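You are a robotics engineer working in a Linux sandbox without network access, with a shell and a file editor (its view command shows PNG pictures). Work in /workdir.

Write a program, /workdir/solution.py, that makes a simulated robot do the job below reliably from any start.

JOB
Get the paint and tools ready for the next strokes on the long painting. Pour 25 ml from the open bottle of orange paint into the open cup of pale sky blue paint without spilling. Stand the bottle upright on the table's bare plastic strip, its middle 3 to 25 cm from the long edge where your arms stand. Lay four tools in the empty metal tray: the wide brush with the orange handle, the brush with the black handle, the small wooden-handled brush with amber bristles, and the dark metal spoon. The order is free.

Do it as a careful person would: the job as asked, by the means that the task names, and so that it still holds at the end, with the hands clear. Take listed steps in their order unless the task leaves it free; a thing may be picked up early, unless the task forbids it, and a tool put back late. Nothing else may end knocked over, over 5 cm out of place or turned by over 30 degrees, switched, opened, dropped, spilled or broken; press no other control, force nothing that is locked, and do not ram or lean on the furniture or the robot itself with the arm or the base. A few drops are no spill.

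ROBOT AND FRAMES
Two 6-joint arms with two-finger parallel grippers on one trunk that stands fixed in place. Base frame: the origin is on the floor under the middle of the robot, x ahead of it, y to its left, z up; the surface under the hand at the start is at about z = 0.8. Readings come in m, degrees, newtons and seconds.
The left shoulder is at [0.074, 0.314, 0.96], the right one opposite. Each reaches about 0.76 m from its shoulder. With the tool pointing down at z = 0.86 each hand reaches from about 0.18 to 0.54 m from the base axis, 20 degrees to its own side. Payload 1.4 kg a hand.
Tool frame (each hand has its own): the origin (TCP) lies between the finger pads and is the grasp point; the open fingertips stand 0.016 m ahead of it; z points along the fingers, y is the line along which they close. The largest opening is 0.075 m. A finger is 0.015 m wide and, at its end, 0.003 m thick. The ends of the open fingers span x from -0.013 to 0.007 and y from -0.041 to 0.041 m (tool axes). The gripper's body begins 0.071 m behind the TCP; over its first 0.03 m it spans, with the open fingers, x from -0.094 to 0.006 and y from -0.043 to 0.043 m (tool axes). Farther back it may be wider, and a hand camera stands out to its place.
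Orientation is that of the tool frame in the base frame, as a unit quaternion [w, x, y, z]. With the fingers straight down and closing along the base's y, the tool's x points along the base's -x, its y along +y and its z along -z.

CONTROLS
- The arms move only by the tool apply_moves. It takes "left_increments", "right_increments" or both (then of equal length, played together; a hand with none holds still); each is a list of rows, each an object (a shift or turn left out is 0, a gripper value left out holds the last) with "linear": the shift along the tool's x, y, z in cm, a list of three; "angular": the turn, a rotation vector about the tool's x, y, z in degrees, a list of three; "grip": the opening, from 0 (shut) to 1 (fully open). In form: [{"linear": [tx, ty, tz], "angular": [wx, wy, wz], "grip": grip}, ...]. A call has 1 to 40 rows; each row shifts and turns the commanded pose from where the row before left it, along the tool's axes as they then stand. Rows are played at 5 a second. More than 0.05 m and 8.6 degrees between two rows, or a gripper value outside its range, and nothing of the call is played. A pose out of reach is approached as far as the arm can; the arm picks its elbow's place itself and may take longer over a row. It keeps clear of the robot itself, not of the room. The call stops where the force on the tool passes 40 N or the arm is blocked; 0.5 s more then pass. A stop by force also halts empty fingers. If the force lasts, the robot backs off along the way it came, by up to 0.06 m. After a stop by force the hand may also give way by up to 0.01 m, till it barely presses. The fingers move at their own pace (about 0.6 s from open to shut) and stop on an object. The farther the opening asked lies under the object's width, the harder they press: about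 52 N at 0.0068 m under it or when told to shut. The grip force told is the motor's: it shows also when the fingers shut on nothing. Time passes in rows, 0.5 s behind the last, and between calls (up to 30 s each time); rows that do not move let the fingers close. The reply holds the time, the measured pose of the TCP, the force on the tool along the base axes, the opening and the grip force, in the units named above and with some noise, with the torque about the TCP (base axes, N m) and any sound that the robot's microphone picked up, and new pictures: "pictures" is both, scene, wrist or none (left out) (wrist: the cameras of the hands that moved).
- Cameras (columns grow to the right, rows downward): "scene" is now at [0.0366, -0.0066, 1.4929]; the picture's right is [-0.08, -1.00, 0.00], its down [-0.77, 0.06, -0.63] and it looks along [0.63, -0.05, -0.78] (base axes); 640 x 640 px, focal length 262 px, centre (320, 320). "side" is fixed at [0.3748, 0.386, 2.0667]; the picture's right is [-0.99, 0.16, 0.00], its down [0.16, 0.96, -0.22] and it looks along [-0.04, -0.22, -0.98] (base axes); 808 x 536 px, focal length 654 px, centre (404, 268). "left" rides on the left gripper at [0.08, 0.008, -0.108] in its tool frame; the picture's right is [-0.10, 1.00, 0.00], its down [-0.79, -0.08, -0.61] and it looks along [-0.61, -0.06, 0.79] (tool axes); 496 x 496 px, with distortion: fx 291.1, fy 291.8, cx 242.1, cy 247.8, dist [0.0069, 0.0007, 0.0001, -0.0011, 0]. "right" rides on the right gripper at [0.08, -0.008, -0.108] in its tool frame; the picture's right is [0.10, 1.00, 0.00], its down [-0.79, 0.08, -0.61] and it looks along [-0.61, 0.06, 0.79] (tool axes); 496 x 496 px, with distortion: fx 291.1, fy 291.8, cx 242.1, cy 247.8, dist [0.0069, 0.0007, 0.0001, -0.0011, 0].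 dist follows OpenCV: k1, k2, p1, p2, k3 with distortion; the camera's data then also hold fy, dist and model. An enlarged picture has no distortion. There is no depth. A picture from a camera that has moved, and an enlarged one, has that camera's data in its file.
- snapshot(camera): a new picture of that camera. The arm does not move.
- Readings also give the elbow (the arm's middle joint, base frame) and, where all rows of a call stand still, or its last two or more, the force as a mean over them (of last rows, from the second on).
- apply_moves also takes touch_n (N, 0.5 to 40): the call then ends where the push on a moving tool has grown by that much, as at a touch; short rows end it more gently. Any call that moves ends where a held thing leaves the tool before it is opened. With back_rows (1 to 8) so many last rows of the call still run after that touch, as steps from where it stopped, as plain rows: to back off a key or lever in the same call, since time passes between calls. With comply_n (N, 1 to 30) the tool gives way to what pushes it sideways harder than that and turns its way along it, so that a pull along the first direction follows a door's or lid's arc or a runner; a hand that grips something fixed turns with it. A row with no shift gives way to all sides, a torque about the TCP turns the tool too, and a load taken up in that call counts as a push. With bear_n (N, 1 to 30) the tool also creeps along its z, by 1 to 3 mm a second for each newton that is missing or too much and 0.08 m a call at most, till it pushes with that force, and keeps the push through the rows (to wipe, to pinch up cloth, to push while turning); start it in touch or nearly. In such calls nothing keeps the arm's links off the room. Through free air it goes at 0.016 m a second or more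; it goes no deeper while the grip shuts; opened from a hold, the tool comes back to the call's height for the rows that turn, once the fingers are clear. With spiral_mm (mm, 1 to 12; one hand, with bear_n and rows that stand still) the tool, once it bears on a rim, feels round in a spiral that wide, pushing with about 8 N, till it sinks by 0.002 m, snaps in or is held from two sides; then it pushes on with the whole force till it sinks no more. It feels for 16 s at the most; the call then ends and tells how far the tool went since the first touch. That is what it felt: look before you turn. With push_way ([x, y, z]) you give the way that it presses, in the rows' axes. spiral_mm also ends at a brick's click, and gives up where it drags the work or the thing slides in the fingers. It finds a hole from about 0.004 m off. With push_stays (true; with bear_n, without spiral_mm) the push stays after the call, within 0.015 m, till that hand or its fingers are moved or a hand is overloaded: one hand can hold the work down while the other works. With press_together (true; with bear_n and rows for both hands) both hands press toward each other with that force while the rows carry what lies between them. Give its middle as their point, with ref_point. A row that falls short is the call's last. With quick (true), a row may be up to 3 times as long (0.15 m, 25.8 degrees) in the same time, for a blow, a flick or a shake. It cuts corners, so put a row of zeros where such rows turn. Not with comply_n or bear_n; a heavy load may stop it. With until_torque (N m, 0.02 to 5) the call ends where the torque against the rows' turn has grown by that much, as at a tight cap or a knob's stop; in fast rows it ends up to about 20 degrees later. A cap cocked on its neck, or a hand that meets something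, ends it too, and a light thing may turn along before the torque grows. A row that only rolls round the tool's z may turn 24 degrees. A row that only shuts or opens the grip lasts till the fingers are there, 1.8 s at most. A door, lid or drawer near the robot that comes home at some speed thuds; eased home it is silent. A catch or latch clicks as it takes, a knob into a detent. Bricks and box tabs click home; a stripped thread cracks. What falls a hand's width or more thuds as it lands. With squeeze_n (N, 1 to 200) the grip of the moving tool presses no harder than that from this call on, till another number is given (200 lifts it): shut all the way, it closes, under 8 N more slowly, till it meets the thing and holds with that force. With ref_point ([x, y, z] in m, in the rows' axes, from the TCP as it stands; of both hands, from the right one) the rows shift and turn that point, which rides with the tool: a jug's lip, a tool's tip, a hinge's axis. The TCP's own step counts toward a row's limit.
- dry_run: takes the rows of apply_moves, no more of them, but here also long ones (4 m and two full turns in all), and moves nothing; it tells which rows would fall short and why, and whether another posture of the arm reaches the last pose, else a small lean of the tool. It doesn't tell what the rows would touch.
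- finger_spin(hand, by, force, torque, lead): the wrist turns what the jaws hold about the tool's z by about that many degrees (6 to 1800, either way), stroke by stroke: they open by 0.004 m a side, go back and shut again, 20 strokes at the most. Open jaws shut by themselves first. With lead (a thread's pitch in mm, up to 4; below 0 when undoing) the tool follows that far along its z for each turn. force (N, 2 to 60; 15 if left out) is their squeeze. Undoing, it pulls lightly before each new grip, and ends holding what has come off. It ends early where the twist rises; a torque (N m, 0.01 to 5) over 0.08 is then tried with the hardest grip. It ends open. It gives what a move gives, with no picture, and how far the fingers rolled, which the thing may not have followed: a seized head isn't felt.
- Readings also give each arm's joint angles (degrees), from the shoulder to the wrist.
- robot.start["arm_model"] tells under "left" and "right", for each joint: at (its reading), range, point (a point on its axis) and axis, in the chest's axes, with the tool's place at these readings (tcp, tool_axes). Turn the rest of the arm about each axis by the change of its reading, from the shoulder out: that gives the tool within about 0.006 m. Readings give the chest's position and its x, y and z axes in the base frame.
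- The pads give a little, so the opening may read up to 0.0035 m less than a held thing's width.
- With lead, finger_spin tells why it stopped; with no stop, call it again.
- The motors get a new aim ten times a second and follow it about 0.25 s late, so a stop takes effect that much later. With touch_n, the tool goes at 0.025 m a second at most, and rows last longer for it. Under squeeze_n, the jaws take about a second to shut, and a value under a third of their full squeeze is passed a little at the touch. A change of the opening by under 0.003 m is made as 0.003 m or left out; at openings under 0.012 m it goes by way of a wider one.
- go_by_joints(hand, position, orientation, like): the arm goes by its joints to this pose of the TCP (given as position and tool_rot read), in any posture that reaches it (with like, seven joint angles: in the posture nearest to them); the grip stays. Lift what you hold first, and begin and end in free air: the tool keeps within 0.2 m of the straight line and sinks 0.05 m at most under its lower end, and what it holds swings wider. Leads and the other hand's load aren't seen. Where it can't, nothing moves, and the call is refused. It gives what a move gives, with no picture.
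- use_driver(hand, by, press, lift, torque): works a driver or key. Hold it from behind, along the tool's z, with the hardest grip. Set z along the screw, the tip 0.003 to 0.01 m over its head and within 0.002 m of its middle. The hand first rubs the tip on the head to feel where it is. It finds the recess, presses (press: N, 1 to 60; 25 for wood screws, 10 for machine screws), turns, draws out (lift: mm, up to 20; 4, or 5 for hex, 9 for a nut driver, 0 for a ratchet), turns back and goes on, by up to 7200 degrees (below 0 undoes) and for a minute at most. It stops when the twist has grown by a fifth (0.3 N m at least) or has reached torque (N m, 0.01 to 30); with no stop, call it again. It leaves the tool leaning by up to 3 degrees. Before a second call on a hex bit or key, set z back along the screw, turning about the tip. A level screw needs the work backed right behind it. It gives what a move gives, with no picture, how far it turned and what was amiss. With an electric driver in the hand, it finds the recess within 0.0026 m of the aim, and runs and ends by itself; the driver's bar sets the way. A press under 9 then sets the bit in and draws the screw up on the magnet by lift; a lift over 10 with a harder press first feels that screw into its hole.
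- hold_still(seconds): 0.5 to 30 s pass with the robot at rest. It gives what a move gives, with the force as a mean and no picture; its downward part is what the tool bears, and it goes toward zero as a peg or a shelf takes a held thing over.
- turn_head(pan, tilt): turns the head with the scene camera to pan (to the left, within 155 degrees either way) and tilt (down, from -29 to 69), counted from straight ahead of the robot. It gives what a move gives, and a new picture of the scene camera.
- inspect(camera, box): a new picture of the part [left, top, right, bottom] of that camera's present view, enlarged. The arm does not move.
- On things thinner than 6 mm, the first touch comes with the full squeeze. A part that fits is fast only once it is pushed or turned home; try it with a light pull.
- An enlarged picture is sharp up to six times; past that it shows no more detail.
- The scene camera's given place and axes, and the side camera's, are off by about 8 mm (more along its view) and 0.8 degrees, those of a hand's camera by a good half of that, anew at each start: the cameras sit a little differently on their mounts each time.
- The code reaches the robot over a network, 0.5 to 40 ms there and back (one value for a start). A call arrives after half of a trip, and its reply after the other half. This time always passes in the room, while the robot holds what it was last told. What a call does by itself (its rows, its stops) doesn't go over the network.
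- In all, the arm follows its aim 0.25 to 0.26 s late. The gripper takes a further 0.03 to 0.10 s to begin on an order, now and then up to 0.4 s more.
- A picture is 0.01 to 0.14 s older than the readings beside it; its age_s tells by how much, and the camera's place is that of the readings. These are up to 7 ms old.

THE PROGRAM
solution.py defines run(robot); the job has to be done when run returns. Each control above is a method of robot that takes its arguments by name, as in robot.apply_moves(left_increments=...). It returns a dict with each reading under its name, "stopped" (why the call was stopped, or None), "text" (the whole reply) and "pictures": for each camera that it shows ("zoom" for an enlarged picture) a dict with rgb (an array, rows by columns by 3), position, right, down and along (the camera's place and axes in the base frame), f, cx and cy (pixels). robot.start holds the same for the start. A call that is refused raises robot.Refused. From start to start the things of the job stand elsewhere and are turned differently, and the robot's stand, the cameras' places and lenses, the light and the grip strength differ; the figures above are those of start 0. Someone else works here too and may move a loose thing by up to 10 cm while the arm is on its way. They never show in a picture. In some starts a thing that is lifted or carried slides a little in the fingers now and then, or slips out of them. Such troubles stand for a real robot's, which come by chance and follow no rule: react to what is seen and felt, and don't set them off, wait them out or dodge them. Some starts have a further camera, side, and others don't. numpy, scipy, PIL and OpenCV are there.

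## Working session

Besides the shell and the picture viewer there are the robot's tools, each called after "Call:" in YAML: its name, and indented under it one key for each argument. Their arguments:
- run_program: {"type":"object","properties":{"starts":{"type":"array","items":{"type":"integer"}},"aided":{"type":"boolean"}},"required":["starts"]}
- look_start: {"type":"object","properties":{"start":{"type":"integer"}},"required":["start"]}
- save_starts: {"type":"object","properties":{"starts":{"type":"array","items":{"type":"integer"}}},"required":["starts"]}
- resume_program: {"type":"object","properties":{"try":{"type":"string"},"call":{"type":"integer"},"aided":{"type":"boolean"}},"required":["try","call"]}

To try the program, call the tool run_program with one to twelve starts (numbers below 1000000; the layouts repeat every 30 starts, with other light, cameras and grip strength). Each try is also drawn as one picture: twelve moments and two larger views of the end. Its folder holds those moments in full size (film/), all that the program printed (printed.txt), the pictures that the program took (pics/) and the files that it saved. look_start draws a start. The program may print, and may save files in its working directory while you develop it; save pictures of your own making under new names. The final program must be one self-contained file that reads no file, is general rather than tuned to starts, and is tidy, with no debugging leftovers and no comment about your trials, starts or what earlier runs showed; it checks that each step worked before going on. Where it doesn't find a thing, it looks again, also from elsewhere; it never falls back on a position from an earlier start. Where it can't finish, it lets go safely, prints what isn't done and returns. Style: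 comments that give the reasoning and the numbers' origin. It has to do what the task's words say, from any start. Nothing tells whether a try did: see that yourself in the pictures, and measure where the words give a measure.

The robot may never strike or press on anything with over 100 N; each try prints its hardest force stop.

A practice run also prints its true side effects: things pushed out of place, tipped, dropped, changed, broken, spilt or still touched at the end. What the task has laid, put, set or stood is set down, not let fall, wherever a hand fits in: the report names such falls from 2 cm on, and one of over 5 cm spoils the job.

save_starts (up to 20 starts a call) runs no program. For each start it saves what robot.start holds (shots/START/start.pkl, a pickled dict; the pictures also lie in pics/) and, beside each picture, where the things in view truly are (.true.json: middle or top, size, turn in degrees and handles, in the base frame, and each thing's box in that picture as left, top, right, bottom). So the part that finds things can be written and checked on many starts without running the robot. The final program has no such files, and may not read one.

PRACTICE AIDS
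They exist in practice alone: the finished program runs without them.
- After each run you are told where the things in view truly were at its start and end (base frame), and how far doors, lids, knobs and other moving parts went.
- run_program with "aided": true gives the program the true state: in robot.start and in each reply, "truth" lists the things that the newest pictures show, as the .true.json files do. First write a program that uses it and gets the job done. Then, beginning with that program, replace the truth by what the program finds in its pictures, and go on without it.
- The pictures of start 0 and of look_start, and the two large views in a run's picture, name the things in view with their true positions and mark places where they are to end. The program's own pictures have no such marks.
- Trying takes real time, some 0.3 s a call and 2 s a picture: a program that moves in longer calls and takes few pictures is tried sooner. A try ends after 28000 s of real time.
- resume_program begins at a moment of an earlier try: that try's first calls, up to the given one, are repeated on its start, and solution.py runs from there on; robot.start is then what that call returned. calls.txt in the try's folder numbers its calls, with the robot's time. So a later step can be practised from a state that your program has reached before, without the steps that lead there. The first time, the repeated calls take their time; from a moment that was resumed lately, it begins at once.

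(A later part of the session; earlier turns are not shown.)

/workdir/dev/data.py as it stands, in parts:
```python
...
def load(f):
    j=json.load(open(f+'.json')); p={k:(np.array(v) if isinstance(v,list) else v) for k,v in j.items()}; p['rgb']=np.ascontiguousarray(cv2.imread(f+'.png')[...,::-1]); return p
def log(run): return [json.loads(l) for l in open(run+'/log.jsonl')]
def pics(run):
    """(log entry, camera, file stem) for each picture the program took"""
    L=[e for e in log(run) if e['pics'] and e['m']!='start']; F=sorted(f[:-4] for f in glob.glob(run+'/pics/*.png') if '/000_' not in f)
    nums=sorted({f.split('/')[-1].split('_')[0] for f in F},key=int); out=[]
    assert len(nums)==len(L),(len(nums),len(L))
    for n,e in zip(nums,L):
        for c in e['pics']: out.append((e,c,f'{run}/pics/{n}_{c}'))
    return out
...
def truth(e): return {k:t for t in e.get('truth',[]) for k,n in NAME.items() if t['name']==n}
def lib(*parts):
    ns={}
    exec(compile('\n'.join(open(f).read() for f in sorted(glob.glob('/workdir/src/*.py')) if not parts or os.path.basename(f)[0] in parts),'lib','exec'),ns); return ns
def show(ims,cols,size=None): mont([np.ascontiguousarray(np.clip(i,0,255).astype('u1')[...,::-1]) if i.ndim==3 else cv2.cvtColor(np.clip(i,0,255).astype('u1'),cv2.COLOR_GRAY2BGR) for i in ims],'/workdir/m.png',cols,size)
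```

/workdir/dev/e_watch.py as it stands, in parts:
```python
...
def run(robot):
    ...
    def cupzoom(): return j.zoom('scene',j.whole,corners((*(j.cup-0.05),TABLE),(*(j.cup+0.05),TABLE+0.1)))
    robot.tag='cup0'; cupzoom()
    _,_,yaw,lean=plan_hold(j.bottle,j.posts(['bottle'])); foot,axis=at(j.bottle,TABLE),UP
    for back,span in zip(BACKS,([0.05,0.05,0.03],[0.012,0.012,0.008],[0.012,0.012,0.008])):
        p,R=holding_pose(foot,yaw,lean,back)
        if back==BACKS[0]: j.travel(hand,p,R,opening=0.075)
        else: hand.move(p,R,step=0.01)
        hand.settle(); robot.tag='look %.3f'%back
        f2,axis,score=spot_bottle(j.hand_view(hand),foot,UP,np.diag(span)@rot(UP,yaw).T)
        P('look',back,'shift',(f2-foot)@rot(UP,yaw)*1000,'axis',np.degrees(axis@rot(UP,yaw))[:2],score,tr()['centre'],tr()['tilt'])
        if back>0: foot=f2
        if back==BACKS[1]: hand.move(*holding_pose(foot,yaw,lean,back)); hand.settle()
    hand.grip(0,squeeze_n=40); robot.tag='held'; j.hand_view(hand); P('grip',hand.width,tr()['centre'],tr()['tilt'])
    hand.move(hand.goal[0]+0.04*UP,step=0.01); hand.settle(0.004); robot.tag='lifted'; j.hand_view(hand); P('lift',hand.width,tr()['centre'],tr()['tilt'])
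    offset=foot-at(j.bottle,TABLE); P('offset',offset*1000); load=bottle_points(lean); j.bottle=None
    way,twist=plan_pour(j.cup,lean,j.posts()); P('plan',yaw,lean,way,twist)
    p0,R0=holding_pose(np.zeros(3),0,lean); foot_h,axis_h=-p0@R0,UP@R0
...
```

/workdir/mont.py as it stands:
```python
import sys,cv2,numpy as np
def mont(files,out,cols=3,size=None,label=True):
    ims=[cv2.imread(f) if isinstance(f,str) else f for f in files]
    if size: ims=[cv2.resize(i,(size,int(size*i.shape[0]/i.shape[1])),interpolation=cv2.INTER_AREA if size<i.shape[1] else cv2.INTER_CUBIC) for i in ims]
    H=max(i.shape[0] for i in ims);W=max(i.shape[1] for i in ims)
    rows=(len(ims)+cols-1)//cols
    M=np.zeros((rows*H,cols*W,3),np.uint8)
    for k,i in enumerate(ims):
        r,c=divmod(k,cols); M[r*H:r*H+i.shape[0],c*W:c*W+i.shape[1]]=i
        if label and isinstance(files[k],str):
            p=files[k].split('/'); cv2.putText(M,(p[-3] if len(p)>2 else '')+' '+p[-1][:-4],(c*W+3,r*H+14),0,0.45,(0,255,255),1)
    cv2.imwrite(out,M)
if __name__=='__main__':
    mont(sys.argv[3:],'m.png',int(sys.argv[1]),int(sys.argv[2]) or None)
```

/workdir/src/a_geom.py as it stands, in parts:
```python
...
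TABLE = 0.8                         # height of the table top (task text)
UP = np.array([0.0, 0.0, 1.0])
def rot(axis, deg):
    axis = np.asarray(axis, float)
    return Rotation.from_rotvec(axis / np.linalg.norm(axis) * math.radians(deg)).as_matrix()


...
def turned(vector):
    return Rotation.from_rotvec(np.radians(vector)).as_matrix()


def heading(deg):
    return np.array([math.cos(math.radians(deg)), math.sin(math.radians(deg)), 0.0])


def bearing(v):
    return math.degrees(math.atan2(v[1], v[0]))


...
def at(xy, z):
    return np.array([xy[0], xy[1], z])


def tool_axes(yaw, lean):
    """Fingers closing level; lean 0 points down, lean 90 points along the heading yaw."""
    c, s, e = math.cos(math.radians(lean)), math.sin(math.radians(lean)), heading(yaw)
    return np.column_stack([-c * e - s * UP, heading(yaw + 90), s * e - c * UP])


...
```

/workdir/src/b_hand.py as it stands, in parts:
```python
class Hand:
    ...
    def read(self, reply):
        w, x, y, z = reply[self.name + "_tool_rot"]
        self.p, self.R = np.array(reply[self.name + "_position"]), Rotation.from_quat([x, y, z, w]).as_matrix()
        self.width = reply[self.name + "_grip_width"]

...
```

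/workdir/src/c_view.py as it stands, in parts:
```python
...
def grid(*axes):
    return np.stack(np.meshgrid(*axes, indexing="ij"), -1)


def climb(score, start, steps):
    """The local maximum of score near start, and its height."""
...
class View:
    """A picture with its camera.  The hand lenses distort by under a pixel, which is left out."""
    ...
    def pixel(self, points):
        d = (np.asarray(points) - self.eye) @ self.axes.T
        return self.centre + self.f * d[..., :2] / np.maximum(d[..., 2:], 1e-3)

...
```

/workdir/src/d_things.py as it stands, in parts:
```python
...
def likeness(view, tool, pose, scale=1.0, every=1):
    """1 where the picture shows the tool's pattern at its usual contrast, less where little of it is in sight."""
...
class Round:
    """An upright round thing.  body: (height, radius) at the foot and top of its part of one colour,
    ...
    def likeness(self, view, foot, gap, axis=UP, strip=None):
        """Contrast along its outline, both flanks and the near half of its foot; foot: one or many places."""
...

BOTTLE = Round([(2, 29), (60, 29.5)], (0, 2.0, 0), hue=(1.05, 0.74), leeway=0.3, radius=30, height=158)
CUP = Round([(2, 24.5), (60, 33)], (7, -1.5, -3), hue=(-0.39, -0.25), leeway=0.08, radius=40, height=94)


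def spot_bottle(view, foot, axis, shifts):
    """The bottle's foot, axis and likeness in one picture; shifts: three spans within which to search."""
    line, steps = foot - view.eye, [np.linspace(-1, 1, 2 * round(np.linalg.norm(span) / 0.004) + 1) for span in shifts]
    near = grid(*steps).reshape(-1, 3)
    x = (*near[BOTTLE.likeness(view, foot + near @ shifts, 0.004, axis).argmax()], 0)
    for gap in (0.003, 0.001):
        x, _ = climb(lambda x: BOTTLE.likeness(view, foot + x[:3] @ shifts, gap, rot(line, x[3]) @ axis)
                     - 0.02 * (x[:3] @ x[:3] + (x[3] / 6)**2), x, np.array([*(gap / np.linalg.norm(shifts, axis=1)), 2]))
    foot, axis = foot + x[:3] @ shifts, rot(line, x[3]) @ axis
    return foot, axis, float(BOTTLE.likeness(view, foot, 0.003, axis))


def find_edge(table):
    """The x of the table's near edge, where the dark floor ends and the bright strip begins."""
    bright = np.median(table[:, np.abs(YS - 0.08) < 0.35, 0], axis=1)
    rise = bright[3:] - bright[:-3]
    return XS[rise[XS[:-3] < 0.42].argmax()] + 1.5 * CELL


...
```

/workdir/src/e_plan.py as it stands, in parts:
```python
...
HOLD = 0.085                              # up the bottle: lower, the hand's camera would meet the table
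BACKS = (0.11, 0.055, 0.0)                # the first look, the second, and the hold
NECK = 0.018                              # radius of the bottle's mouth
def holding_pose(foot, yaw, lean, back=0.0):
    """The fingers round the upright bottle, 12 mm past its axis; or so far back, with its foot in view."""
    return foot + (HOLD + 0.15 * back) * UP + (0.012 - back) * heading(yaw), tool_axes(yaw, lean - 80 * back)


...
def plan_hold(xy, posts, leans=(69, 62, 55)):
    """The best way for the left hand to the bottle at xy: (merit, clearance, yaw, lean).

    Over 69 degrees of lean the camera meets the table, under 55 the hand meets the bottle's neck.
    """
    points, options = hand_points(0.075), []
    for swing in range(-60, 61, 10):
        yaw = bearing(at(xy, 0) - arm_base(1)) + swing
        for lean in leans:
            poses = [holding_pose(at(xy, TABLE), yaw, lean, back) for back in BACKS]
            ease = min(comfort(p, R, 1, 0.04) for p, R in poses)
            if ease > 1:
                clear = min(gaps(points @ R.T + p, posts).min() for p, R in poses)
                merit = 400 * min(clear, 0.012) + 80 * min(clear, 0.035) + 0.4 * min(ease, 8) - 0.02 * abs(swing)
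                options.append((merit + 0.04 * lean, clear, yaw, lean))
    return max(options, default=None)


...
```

View /workdir/m.png

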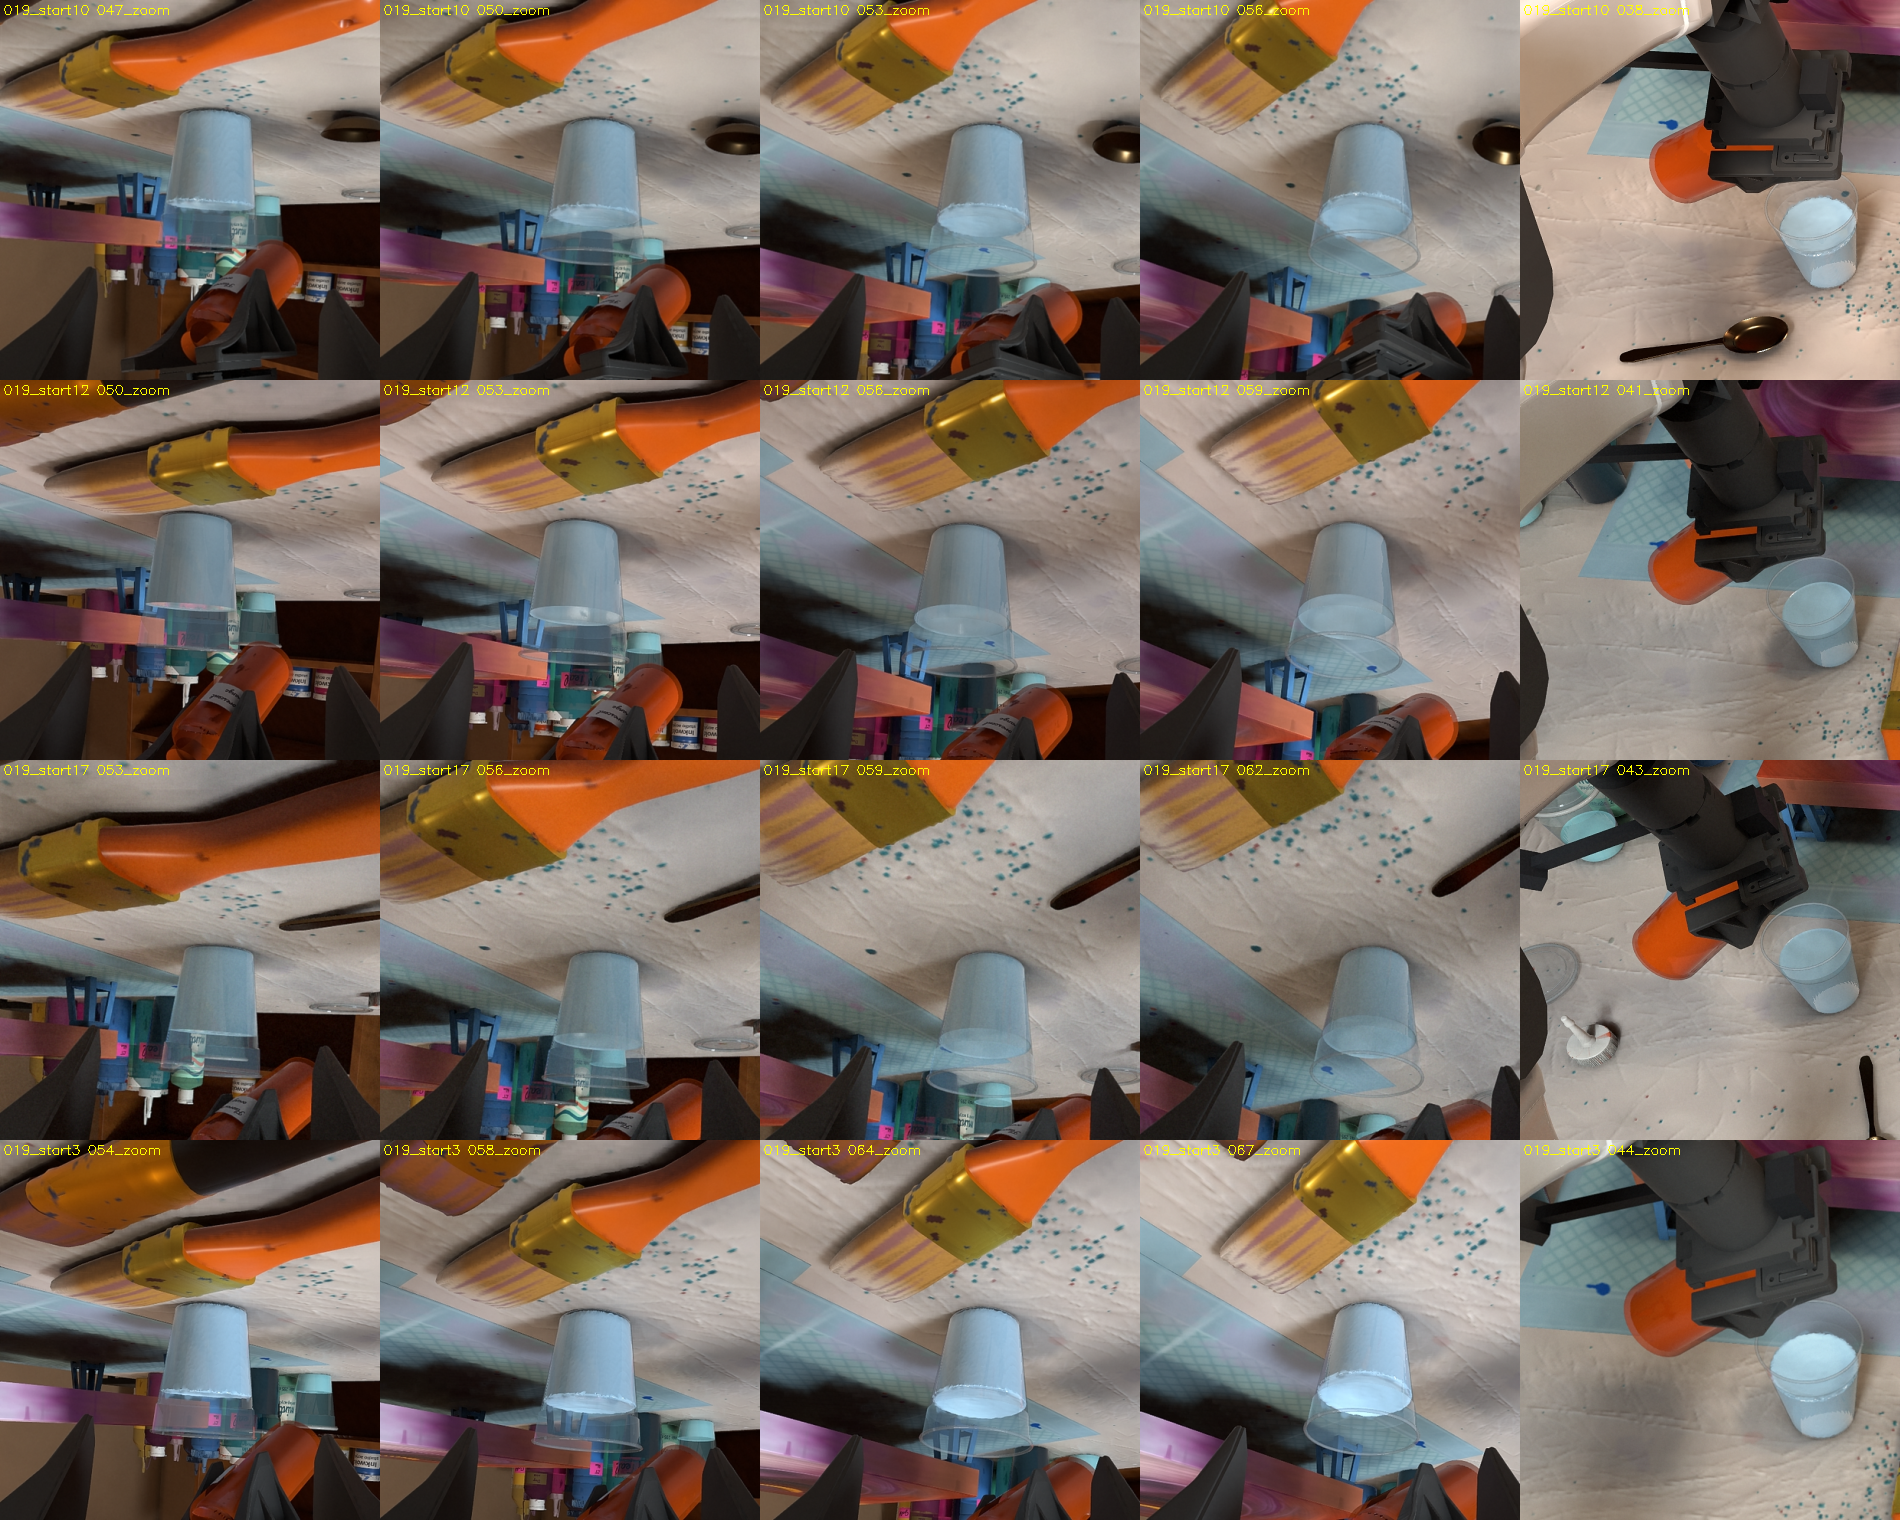

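```bash
cd /workdir && cat > /tmp/a.py <<'E'
from data import *
globals().update(lib())
ims=[]
for run in sorted(glob.glob('runs/019_*')):
    P=pics(run); LG=log(run)
    for e,c,f in P:
        if e['tag'] in('look 0.055','look 0.000'):
            r=[x for x in LG[:e['n']] if 'left_position' in x][-1]; w,x,y,z=r['left_tool_rot']; R=Rotation.from_quat([x,y,z,w]).as_matrix(); p=np.array(r['left_position'])
            v=View(load(f)); im=v.rgb.copy()
            for s in (1,-1):
                for u in v.pixel(np.array([[x,s*0.0375,z] for x,z in((-0.01,0.016),(0.007,0.016),(0.007,0),(0.007,-0.02),(0.007,-0.04))])@R.T+p): cv2.circle(im,tuple(int(a) for a in u),2,(0,255,0),-1)
            ims.append(im)
show(ims,4,480)
E
./py /tmp/a.py
```

```text
(no output)
```

View /workdir/m.png

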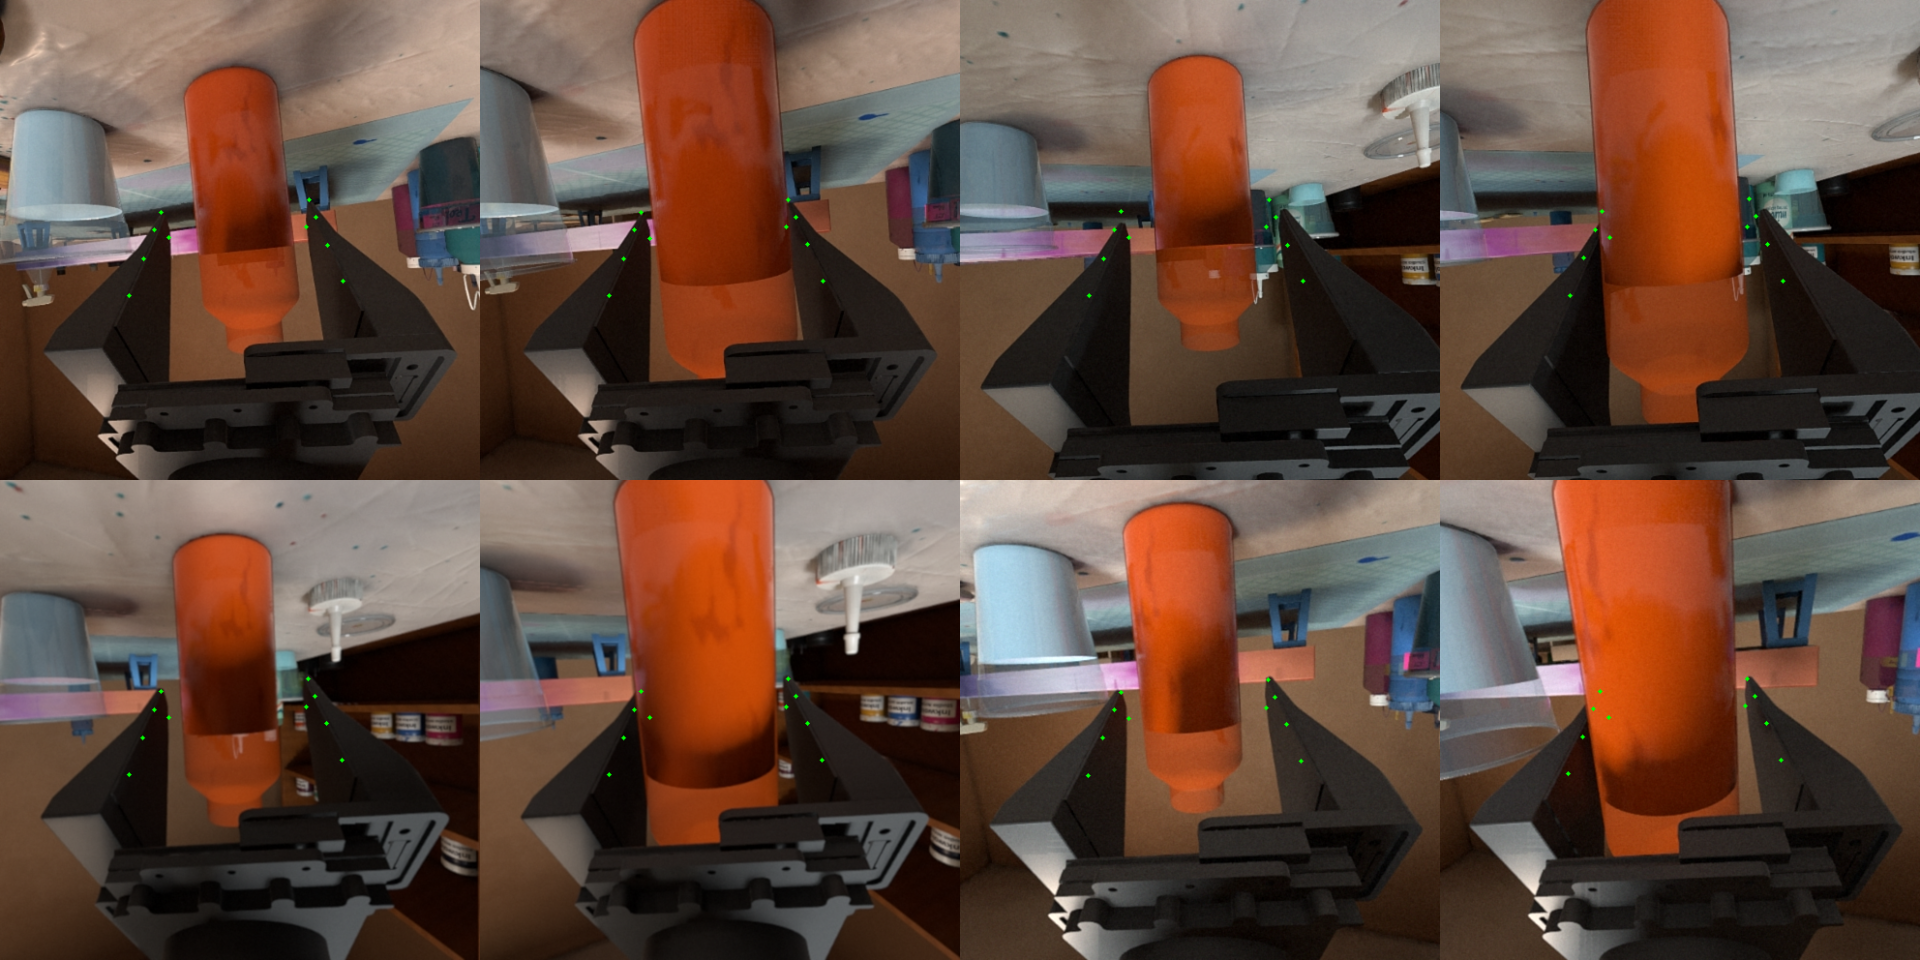

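```bash
cd /workdir && python3 - <<'E'
s=open('src/d_things.py').read()
a=s.index('def spot_bottle('); b=s.index('def find_edge')
s=s[:a]+s[b:]
s=s.replace('''

BOTTLE = Round(''','''
    def spot(self, view, foot, axis, spans):
        """Its foot, axis and likeness in one picture; spans: three shifts within which to search.

        Only the axis' lean across the picture is fitted: its lean in depth hardly shows.
        """
        line, spans = foot - view.eye, np.asarray(spans)
        lengths = np.linalg.norm(spans, axis=1)
        near = grid(*[np.linspace(-1, 1, 2 * math.ceil(length / 0.004) + 1) for length in lengths]).reshape(-1, 3)
        x = (*near[self.likeness(view, foot + near @ spans, 0.004, axis).argmax()], 0)
        for gap in (0.003, 0.001):
            x, _ = climb(lambda x: self.likeness(view, foot + x[:3] @ spans, gap, rot(line, x[3]) @ axis)
                         - 0.02 * (x[:3] @ x[:3] + (x[3] / 6)**2), x, np.array([*(gap / lengths), 2]))
        foot, axis = foot + x[:3] @ spans, rot(line, x[3]) @ axis
        return foot, axis, float(self.likeness(view, foot, 0.003, axis))


BOTTLE = Round(''')
open('src/d_things.py','w').write(s)
s=open('src/e_plan.py').read()
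s=s.replace('''    """The fingers round the upright bottle, 12 mm past its axis; or so far back, with its foot in view."""
    return foot + (HOLD + 0.15 * back) * UP + (0.012 - back) * heading(yaw), tool_axes(yaw, lean - 80 * back)''','''    """The fingers round the upright bottle; or so far back, with its foot in the camera's view."""
    depth = np.interp(lean, (55, 69), (-0.002, 0.002))      # deeper, the hand's body would meet the neck
    return foot + (HOLD + 0.15 * back) * UP + (depth - back) * heading(yaw), tool_axes(yaw, lean - 80 * back)''').replace("merit + 0.04 * lean","merit + 0.1 * lean").replace("BACKS = (0.11, 0.055, 0.0)","BACKS = (0.10, 0.045, 0.0)")
open('src/e_plan.py','w').write(s)
E
sed -i 's/spot_bottle(/BOTTLE.spot(/' dev/e_pour.py dev/e_watch.py
cat > /tmp/a.py <<'E'
from data import *
globals().update(lib())
ims=[]
for run in sorted(glob.glob('runs/019_*')):
    for e,c,f in pics(run):
        if e['tag']=='obs 4' and c=='zoom':
            v=View(load(f)); t=v.tones; T=truth(log(run)[0])['cup']; foot=at(T['centre'],TABLE); yaw=bearing(foot-v.eye)
            im=v.rgb.copy()
            for sg,col in (((0,-3,-3),(0,255,0)),):
                C=Round([(2,24.5),(60,33)],sg,0,0,40,94)
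                ft,ax,s=C.spot(v,foot,UP,np.diag([0.03,0.05,0.05])@rot(UP,yaw).T)
                print(run,sg,((ft-foot)@rot(UP,yaw)*1000).round(1),np.degrees(ax@rot(UP,yaw))[1].round(1),round(s,2),'el',np.degrees(np.arctan2(v.eye[2]-ft[2]-0.068,np.linalg.norm((v.eye-ft)[:2]))).round(1))
                side=np.cross(ax,heading(yaw))
                for z,r in ((0.002,0.0245),(0.06,0.033),(0.094,0.0395)):
                    cv2.polylines(im,[(v.pixel([ft+z*ax+r*(side*np.sin(a)+heading(yaw)*np.cos(a)) for a in np.linspace(0,6.28,40)])*16).astype('i4')],True,col,1,cv2.LINE_AA,4)
            u=v.pixel(ft+0.05*UP).astype(int); sl=np.s_[max(0,u[1]-130):u[1]+130,u[0]-130:u[0]+130]
            ims+=[im[sl],((t[...,1]+0.5)*200)[sl],((t[...,2]+0.5)*250)[sl]]
show(ims,6,330)
E
./py /tmp/a.py
```

```text
runs/019_start10 (0, -3, -3) [ 25.5  -0.3 -51.8] 2.7 0.67 el 12.0
runs/019_start12 (0, -3, -3) [-39.3   4.1  17.9] -5.9 0.73 el 1.1
runs/019_start17 (0, -3, -3) [-22.6  20.8  49.8] 0.2 0.51 el -4.9
runs/019_start3 (0, -3, -3) [-13.4  21.8  31.6] 0.4 0.45 el -1.8
```

View /workdir/m.png

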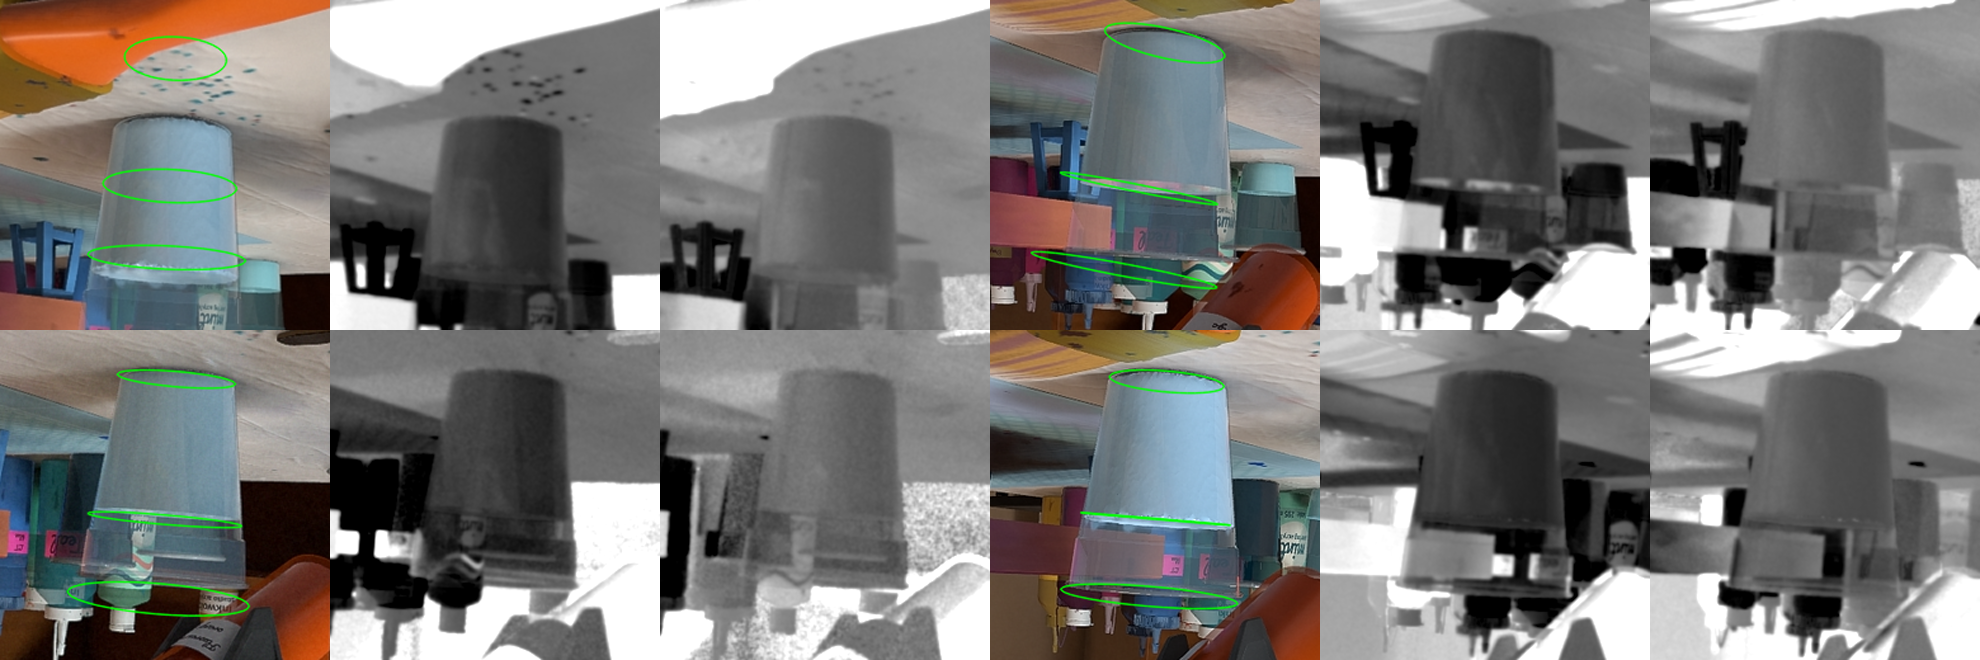

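```bash
cd /workdir && cat > src/dd_gauge.py <<'E'


def cup_radius(height):
    """Of the paint in the cup."""
    return 0.0245 + 0.132 * height


class Gauge:
    """The paint's level in the cup, as the right hand's camera sees it from the side.

    The camera points some degrees off, so that turn and the range are fitted to the paint's body.
    """
    HEIGHTS = np.arange(0.045, 0.092, 0.0001)

    def __init__(self, eye, cup):
        self.eye, self.foot = eye, at(cup, TABLE) - eye
        self.frame = rot(UP, bearing(self.foot)).T
        self.fit = np.array([0, 0, 0, 0, 0.065])      # roll, tilt, pan (degrees), farther, level

    def points(self, fit, angle, height, out=0.0):
        """On the cup's wall, or so far outside it; angle 0 is its far side."""
        fit, r = np.asarray(fit), cup_radius(height) + out
        local = np.stack(np.broadcast_arrays(r * np.cos(np.radians(angle)), r * np.sin(np.radians(angle)), height), -1)
        ray = (local @ self.frame + self.foot).reshape(-1, 3) + fit[..., None, 3:4] * self.frame[0]
        world = self.eye + ray @ np.swapaxes(turned(fit[..., :3] @ self.frame), -1, -2)
        return world.reshape(*fit.shape[:-1], *local.shape)

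    def likeness(self, view, fit, gap):
        """Near 1 where the outline holds one bluish colour, and other colours lie around it."""
        level, arc = np.ravel(fit)[4], np.linspace(-55, 55, 9)
        side = np.linspace(0.004, level - 0.004, 8)
        angle = np.concatenate([side * 0 + 95, side * 0 - 95, arc + 180, arc])
        height = np.concatenate([side, side, arc * 0 + 0.001, arc * 0 + level])
        up = np.concatenate([side * 0, side * 0, arc * 0 - 1, arc * 0 + 1])
        inner, outer = (view.read(self.points(fit, angle, height + g * up, g * (up == 0)))[0] for g in (-gap, gap))
        core = view.read(self.points(fit, np.arange(130, 231, 25)[:, None], side[1::2]))[0]
        colour = core.mean((-2, -3))[..., None, :]

        def unlike(values):
            return np.tanh(np.linalg.norm((values - colour) * (2, 7, 7), axis=-1)).mean(-1)

        bluish = np.clip(((outer[..., 16:25, :].mean(-2) - colour[..., 0, :]) @ (0, 1, 1)) / 0.3, 0, 1)
        edges = np.tanh(np.linalg.norm((outer - inner) * (4, 7, 7), axis=-1)).mean(-1)
        return (edges + unlike(outer) - unlike(inner) - unlike(core.reshape(*core.shape[:-3], -1, 3))) * bluish

    def search(self, view):
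        turns = np.arange(-12, 12.1, 0.4)
        fits = self.fit + grid([-4, 0, 4], turns, turns, [0], [0]).reshape(-1, 5)
        self.fit = fits[self.likeness(view, fits, 0.003).argmax()]

    def refine(self, view):
        for gap in (0.003, 0.001):
            self.fit, _ = climb(lambda x: self.likeness(view, x, gap) - (x[3] / 0.1)**2, self.fit,
                                np.array([2, 0.2, 0.2, 0.008, 0.001]))
        return float(self.likeness(view, self.fit, 0.002))
E
cat > /tmp/a.py <<'E'
from data import *
import time
globals().update(lib())
ims=[]
for run in sorted(glob.glob('runs/019_*')):
  P=pics(run)
  for tag in ('obs 4','obs 12'):
    w,v=[View(load(f)) for e,c,f in P if e['tag']==tag]; T=truth(log(run)[0])['cup']
    t0=time.process_time(); G=Gauge(w.eye,T['centre']); G.search(w); a=G.fit.copy(); s=G.refine(v); im=v.rgb.copy()
    print(run,tag,a[:3],G.fit,round(s,2),round(time.process_time()-t0,1))
    for z in (0.001,G.fit[4],0.094):
        cv2.polylines(im,[(v.pixel(G.points(G.fit,np.linspace(0,360,40),z,0.0026*(z>0.09)))*16).astype('i4')],True,(0,255,0),1,cv2.LINE_AA,4)
    u=v.pixel(G.points(G.fit,90,0.05,-0.03)).astype(int); ims.append(im[max(0,u[1]-110):u[1]+110,u[0]-110:u[0]+110])
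show(ims,4,440)
E
./py /tmp/a.py
```

```text
runs/019_start10 obs 4 [-4.   1.6  1.6] [-2.8781  1.6791  1.3841  0.0036  0.0645] 0.68 0.3
runs/019_start10 obs 12 [0.  1.6 0.4] [0.4853 1.5794 0.4856 0.003  0.0658] 0.62 0.3
runs/019_start12 obs 4 [ 4.  -1.6  0.4] [-0.4065 -1.5828  0.764  -0.013   0.0665] 0.65 0.3
runs/019_start12 obs 12 [ 4.  -1.6 -0.4] [ 2.6234 -1.6131  0.2063 -0.0006  0.0649] 0.76 0.3
runs/019_start17 obs 4 [ 0.  -8.4  4. ] [ 2.4203 -8.4215  3.7701 -0.0068  0.0661] 0.78 0.3
runs/019_start17 obs 12 [ 0.  -7.6  4. ] [ 1.142  -8.7445  3.7923 -0.0133  0.058 ] 0.86 0.3
runs/019_start3 obs 4 [-4.  -5.2  4.8] [-3.3101 -5.1542  4.804   0.0061  0.0659] 0.74 0.2
runs/019_start3 obs 12 [ 0.  -5.2  4.4] [-0.0034 -5.098   4.2417  0.0013  0.0679] 0.64 0.3
```

View /workdir/m.png

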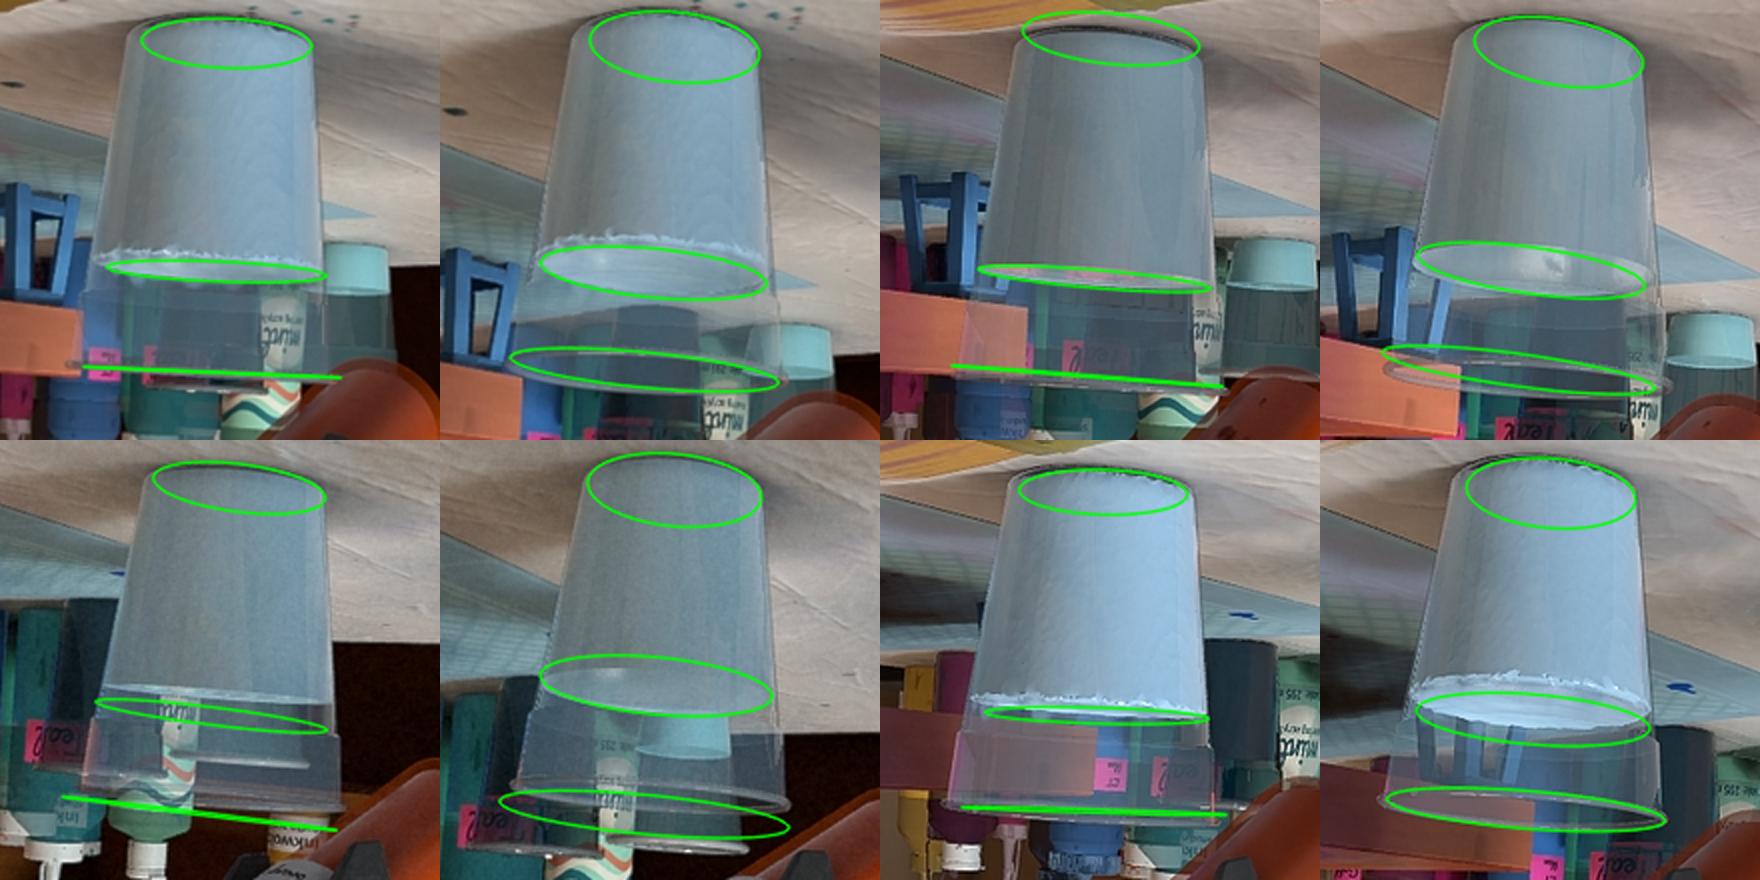

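```bash
cd /workdir && cat > src/dd_gauge.py <<'E'


def cup_radius(height):
    """Of the paint in the cup."""
    return 0.0252 + 0.128 * height


class Gauge:
    """The paint's level in the cup, as the right hand's camera sees it from the side.

    That camera points some degrees off, so its turn and range are first fitted to the paint's body.
    """
    HEIGHTS = np.arange(0.045, 0.09, 0.0001)

    def __init__(self, eye, cup):
        self.eye, self.foot = eye, at(cup, TABLE) - eye
        self.frame = rot(UP, bearing(self.foot)).T
        self.fit = np.zeros(4)                # roll, tilt and pan in degrees, and metres farther

    def points(self, fit, angle, height, out=0.0):
        """On the cup's wall, or so far outside it; angle 0 is its far side."""
        r = cup_radius(height) + out
        local = np.stack(np.broadcast_arrays(r * np.cos(np.radians(angle)), r * np.sin(np.radians(angle)), height), -1)
        ray = (local @ self.frame + self.foot).reshape(-1, 3) + fit[..., None, 3:] * self.frame[0]
        world = self.eye + ray @ np.swapaxes(turned(fit[..., :3] @ self.frame), -1, -2)
        return world.reshape(*fit.shape[:-1], *local.shape)

    def outline(self, view, fit, gap):
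        """The tones just inside and just outside of the flanks and, in the last 12 places, the foot."""
        side, arc = np.linspace(0.005, 0.052, 16), np.linspace(130, 230, 12)
        angle, height = np.concatenate([side * 0 + 95, side * 0 - 95, arc]), np.concatenate([side, side, arc * 0])
        return [view.read(self.points(fit, angle, height - g * (height == 0), g * (height > 0)))[0] for g in (-gap, gap)]

    def search(self, view):
        """Finds a patch of the cup's shape and of one bluish colour; returns how sure that is (to about 1)."""
        turns = np.arange(-13, 13.1, 0.4)
        fits = grid([-3, 3], turns, turns, [0]).reshape(-1, 4)
        inner, outer = self.outline(view, fits, 0.004)
        core = view.read(self.points(fits, np.tile([145, 180, 215], 4), np.repeat([0.008, 0.02, 0.032, 0.044], 3)))[0]
        colour = core.mean(1, keepdims=True)
        inside, outside, middle = (np.tanh(np.linalg.norm((x - colour) * (2, 7, 7), axis=-1)).mean(1) for x in (inner, outer, core))
        scores = (2 * outside - inside - middle) * np.clip((outer[:, -12:] - colour).mean(1) @ (0, 1, 1) / 0.4, 0, 1)
        self.fit = fits[scores.argmax()]
        return float(scores.max())

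    def refine(self, view):
        scan = np.linspace(-1, 1, 15)
        for gap, spans in ((0.0012, (6, 0.6, 0.7, 0.03)), (0.0006, (2, 0.2, 0.2, 0.012))):
            for moved in ((1, 0, 1, 1), (0, 1, 0, 0)):
                fits = self.fit + grid(*[scan * span if m else [0] for m, span in zip(moved, spans)]).reshape(-1, 4)
                inner, outer = self.outline(view, fits, gap)
                edges = np.tanh(np.linalg.norm((outer - inner) * (3, 5, 5), axis=-1)).mean(1)
                self.fit = fits[(edges - (fits[:, 3] / 0.15)**2).argmax()]

    def wall(self, view):
        """The tones along the cup's far wall: rows by HEIGHTS."""
        return view.read(self.points(self.fit, np.linspace(-50, 50, 80), self.HEIGHTS[:, None]))[0]

    @staticmethod
    def steps(wall):
        """For each height, how much of the wall shows the end of something bright or of another colour."""
        step = np.roll(wall, 5, 0) - np.roll(wall, -5, 0)
        step[:5] = step[-5:] = 0
        return np.tanh(step[..., 0] / 0.15 + np.linalg.norm(step[..., 1:], axis=-1) / 0.3).mean(1)


def millilitres(low, high):
    return 1e6 * math.pi * cup_radius((low + high) / 2)**2 * (high - low)
E
cat > /tmp/a.py <<'E'
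from data import *
import time
globals().update(lib())
ims=[]
for run in sorted(glob.glob('runs/019_*')):
  P=pics(run)
  for tag in ('obs 4','obs 12'):
    w,v=[View(load(f)) for e,c,f in P if e['tag']==tag]; T=truth(log(run)[0])['cup']
    t0=time.process_time(); G=Gauge(w.eye,T['centre']); s=G.search(w); a=G.fit.copy(); G.refine(v); im=v.rgb.copy(); st=G.steps(G.wall(v)); h=G.HEIGHTS[st.argmax()]
    print(run,tag,a[:3],G.fit,round(s,2),'level %.1f %.2f'%(h*1e3,st.max()),round(time.process_time()-t0,1))
    for z in (0.00,h,0.094):
        cv2.polylines(im,[(v.pixel(G.points(G.fit,np.linspace(0,360,40),z,0.0022*(z>0.09)))*16).astype('i4')],True,(0,255,0),1,cv2.LINE_AA,4)
    u=v.pixel(G.points(G.fit,90,0.05,-0.03)).astype(int); ims.append(im[max(0,u[1]-110):u[1]+110,u[0]-110:u[0]+110])
show(ims,4,440)
E
./py /tmp/a.py
```

```text
runs/019_start10 obs 4 [3.  1.8 0.2] [0.7143 1.8    0.4429 0.006 ] 0.76 level 64.8 0.67 0.2
runs/019_start10 obs 12 [ 3.   1.4 -0.6] [ 1.8571  1.3429 -0.2429  0.    ] 0.91 level 83.6 0.53 0.2
runs/019_start12 obs 4 [ 3.  -1.4  0.6] [-1.5714 -1.6857  0.9286 -0.0154] 0.93 level 65.5 0.98 0.2
runs/019_start12 obs 12 [ 3.  -1.4  0.2] [-0.1429 -2.      1.     -0.0051] 1.0 level 63.6 0.76 0.2
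runs/019_start17 obs 4 [ 3.  -8.2  3.8] [ 2.4286 -8.4     3.7286 -0.0017] 1.05 level 57.7 0.65 0.2
runs/019_start17 obs 12 [ 3.  -7.8  3.4] [ 3.2857 -7.8857  3.3429  0.    ] 0.89 level 82.5 0.44 0.2
runs/019_start3 obs 4 [ 3.  -5.   3.8] [-1.2857 -5.5143  4.2429 -0.0154] 0.85 level 62.1 0.96 0.2
runs/019_start3 obs 12 [ 3.  -5.   3.4] [ 3.5714 -5.1429  2.9143  0.    ] 0.88 level 62.4 0.65 0.2
```

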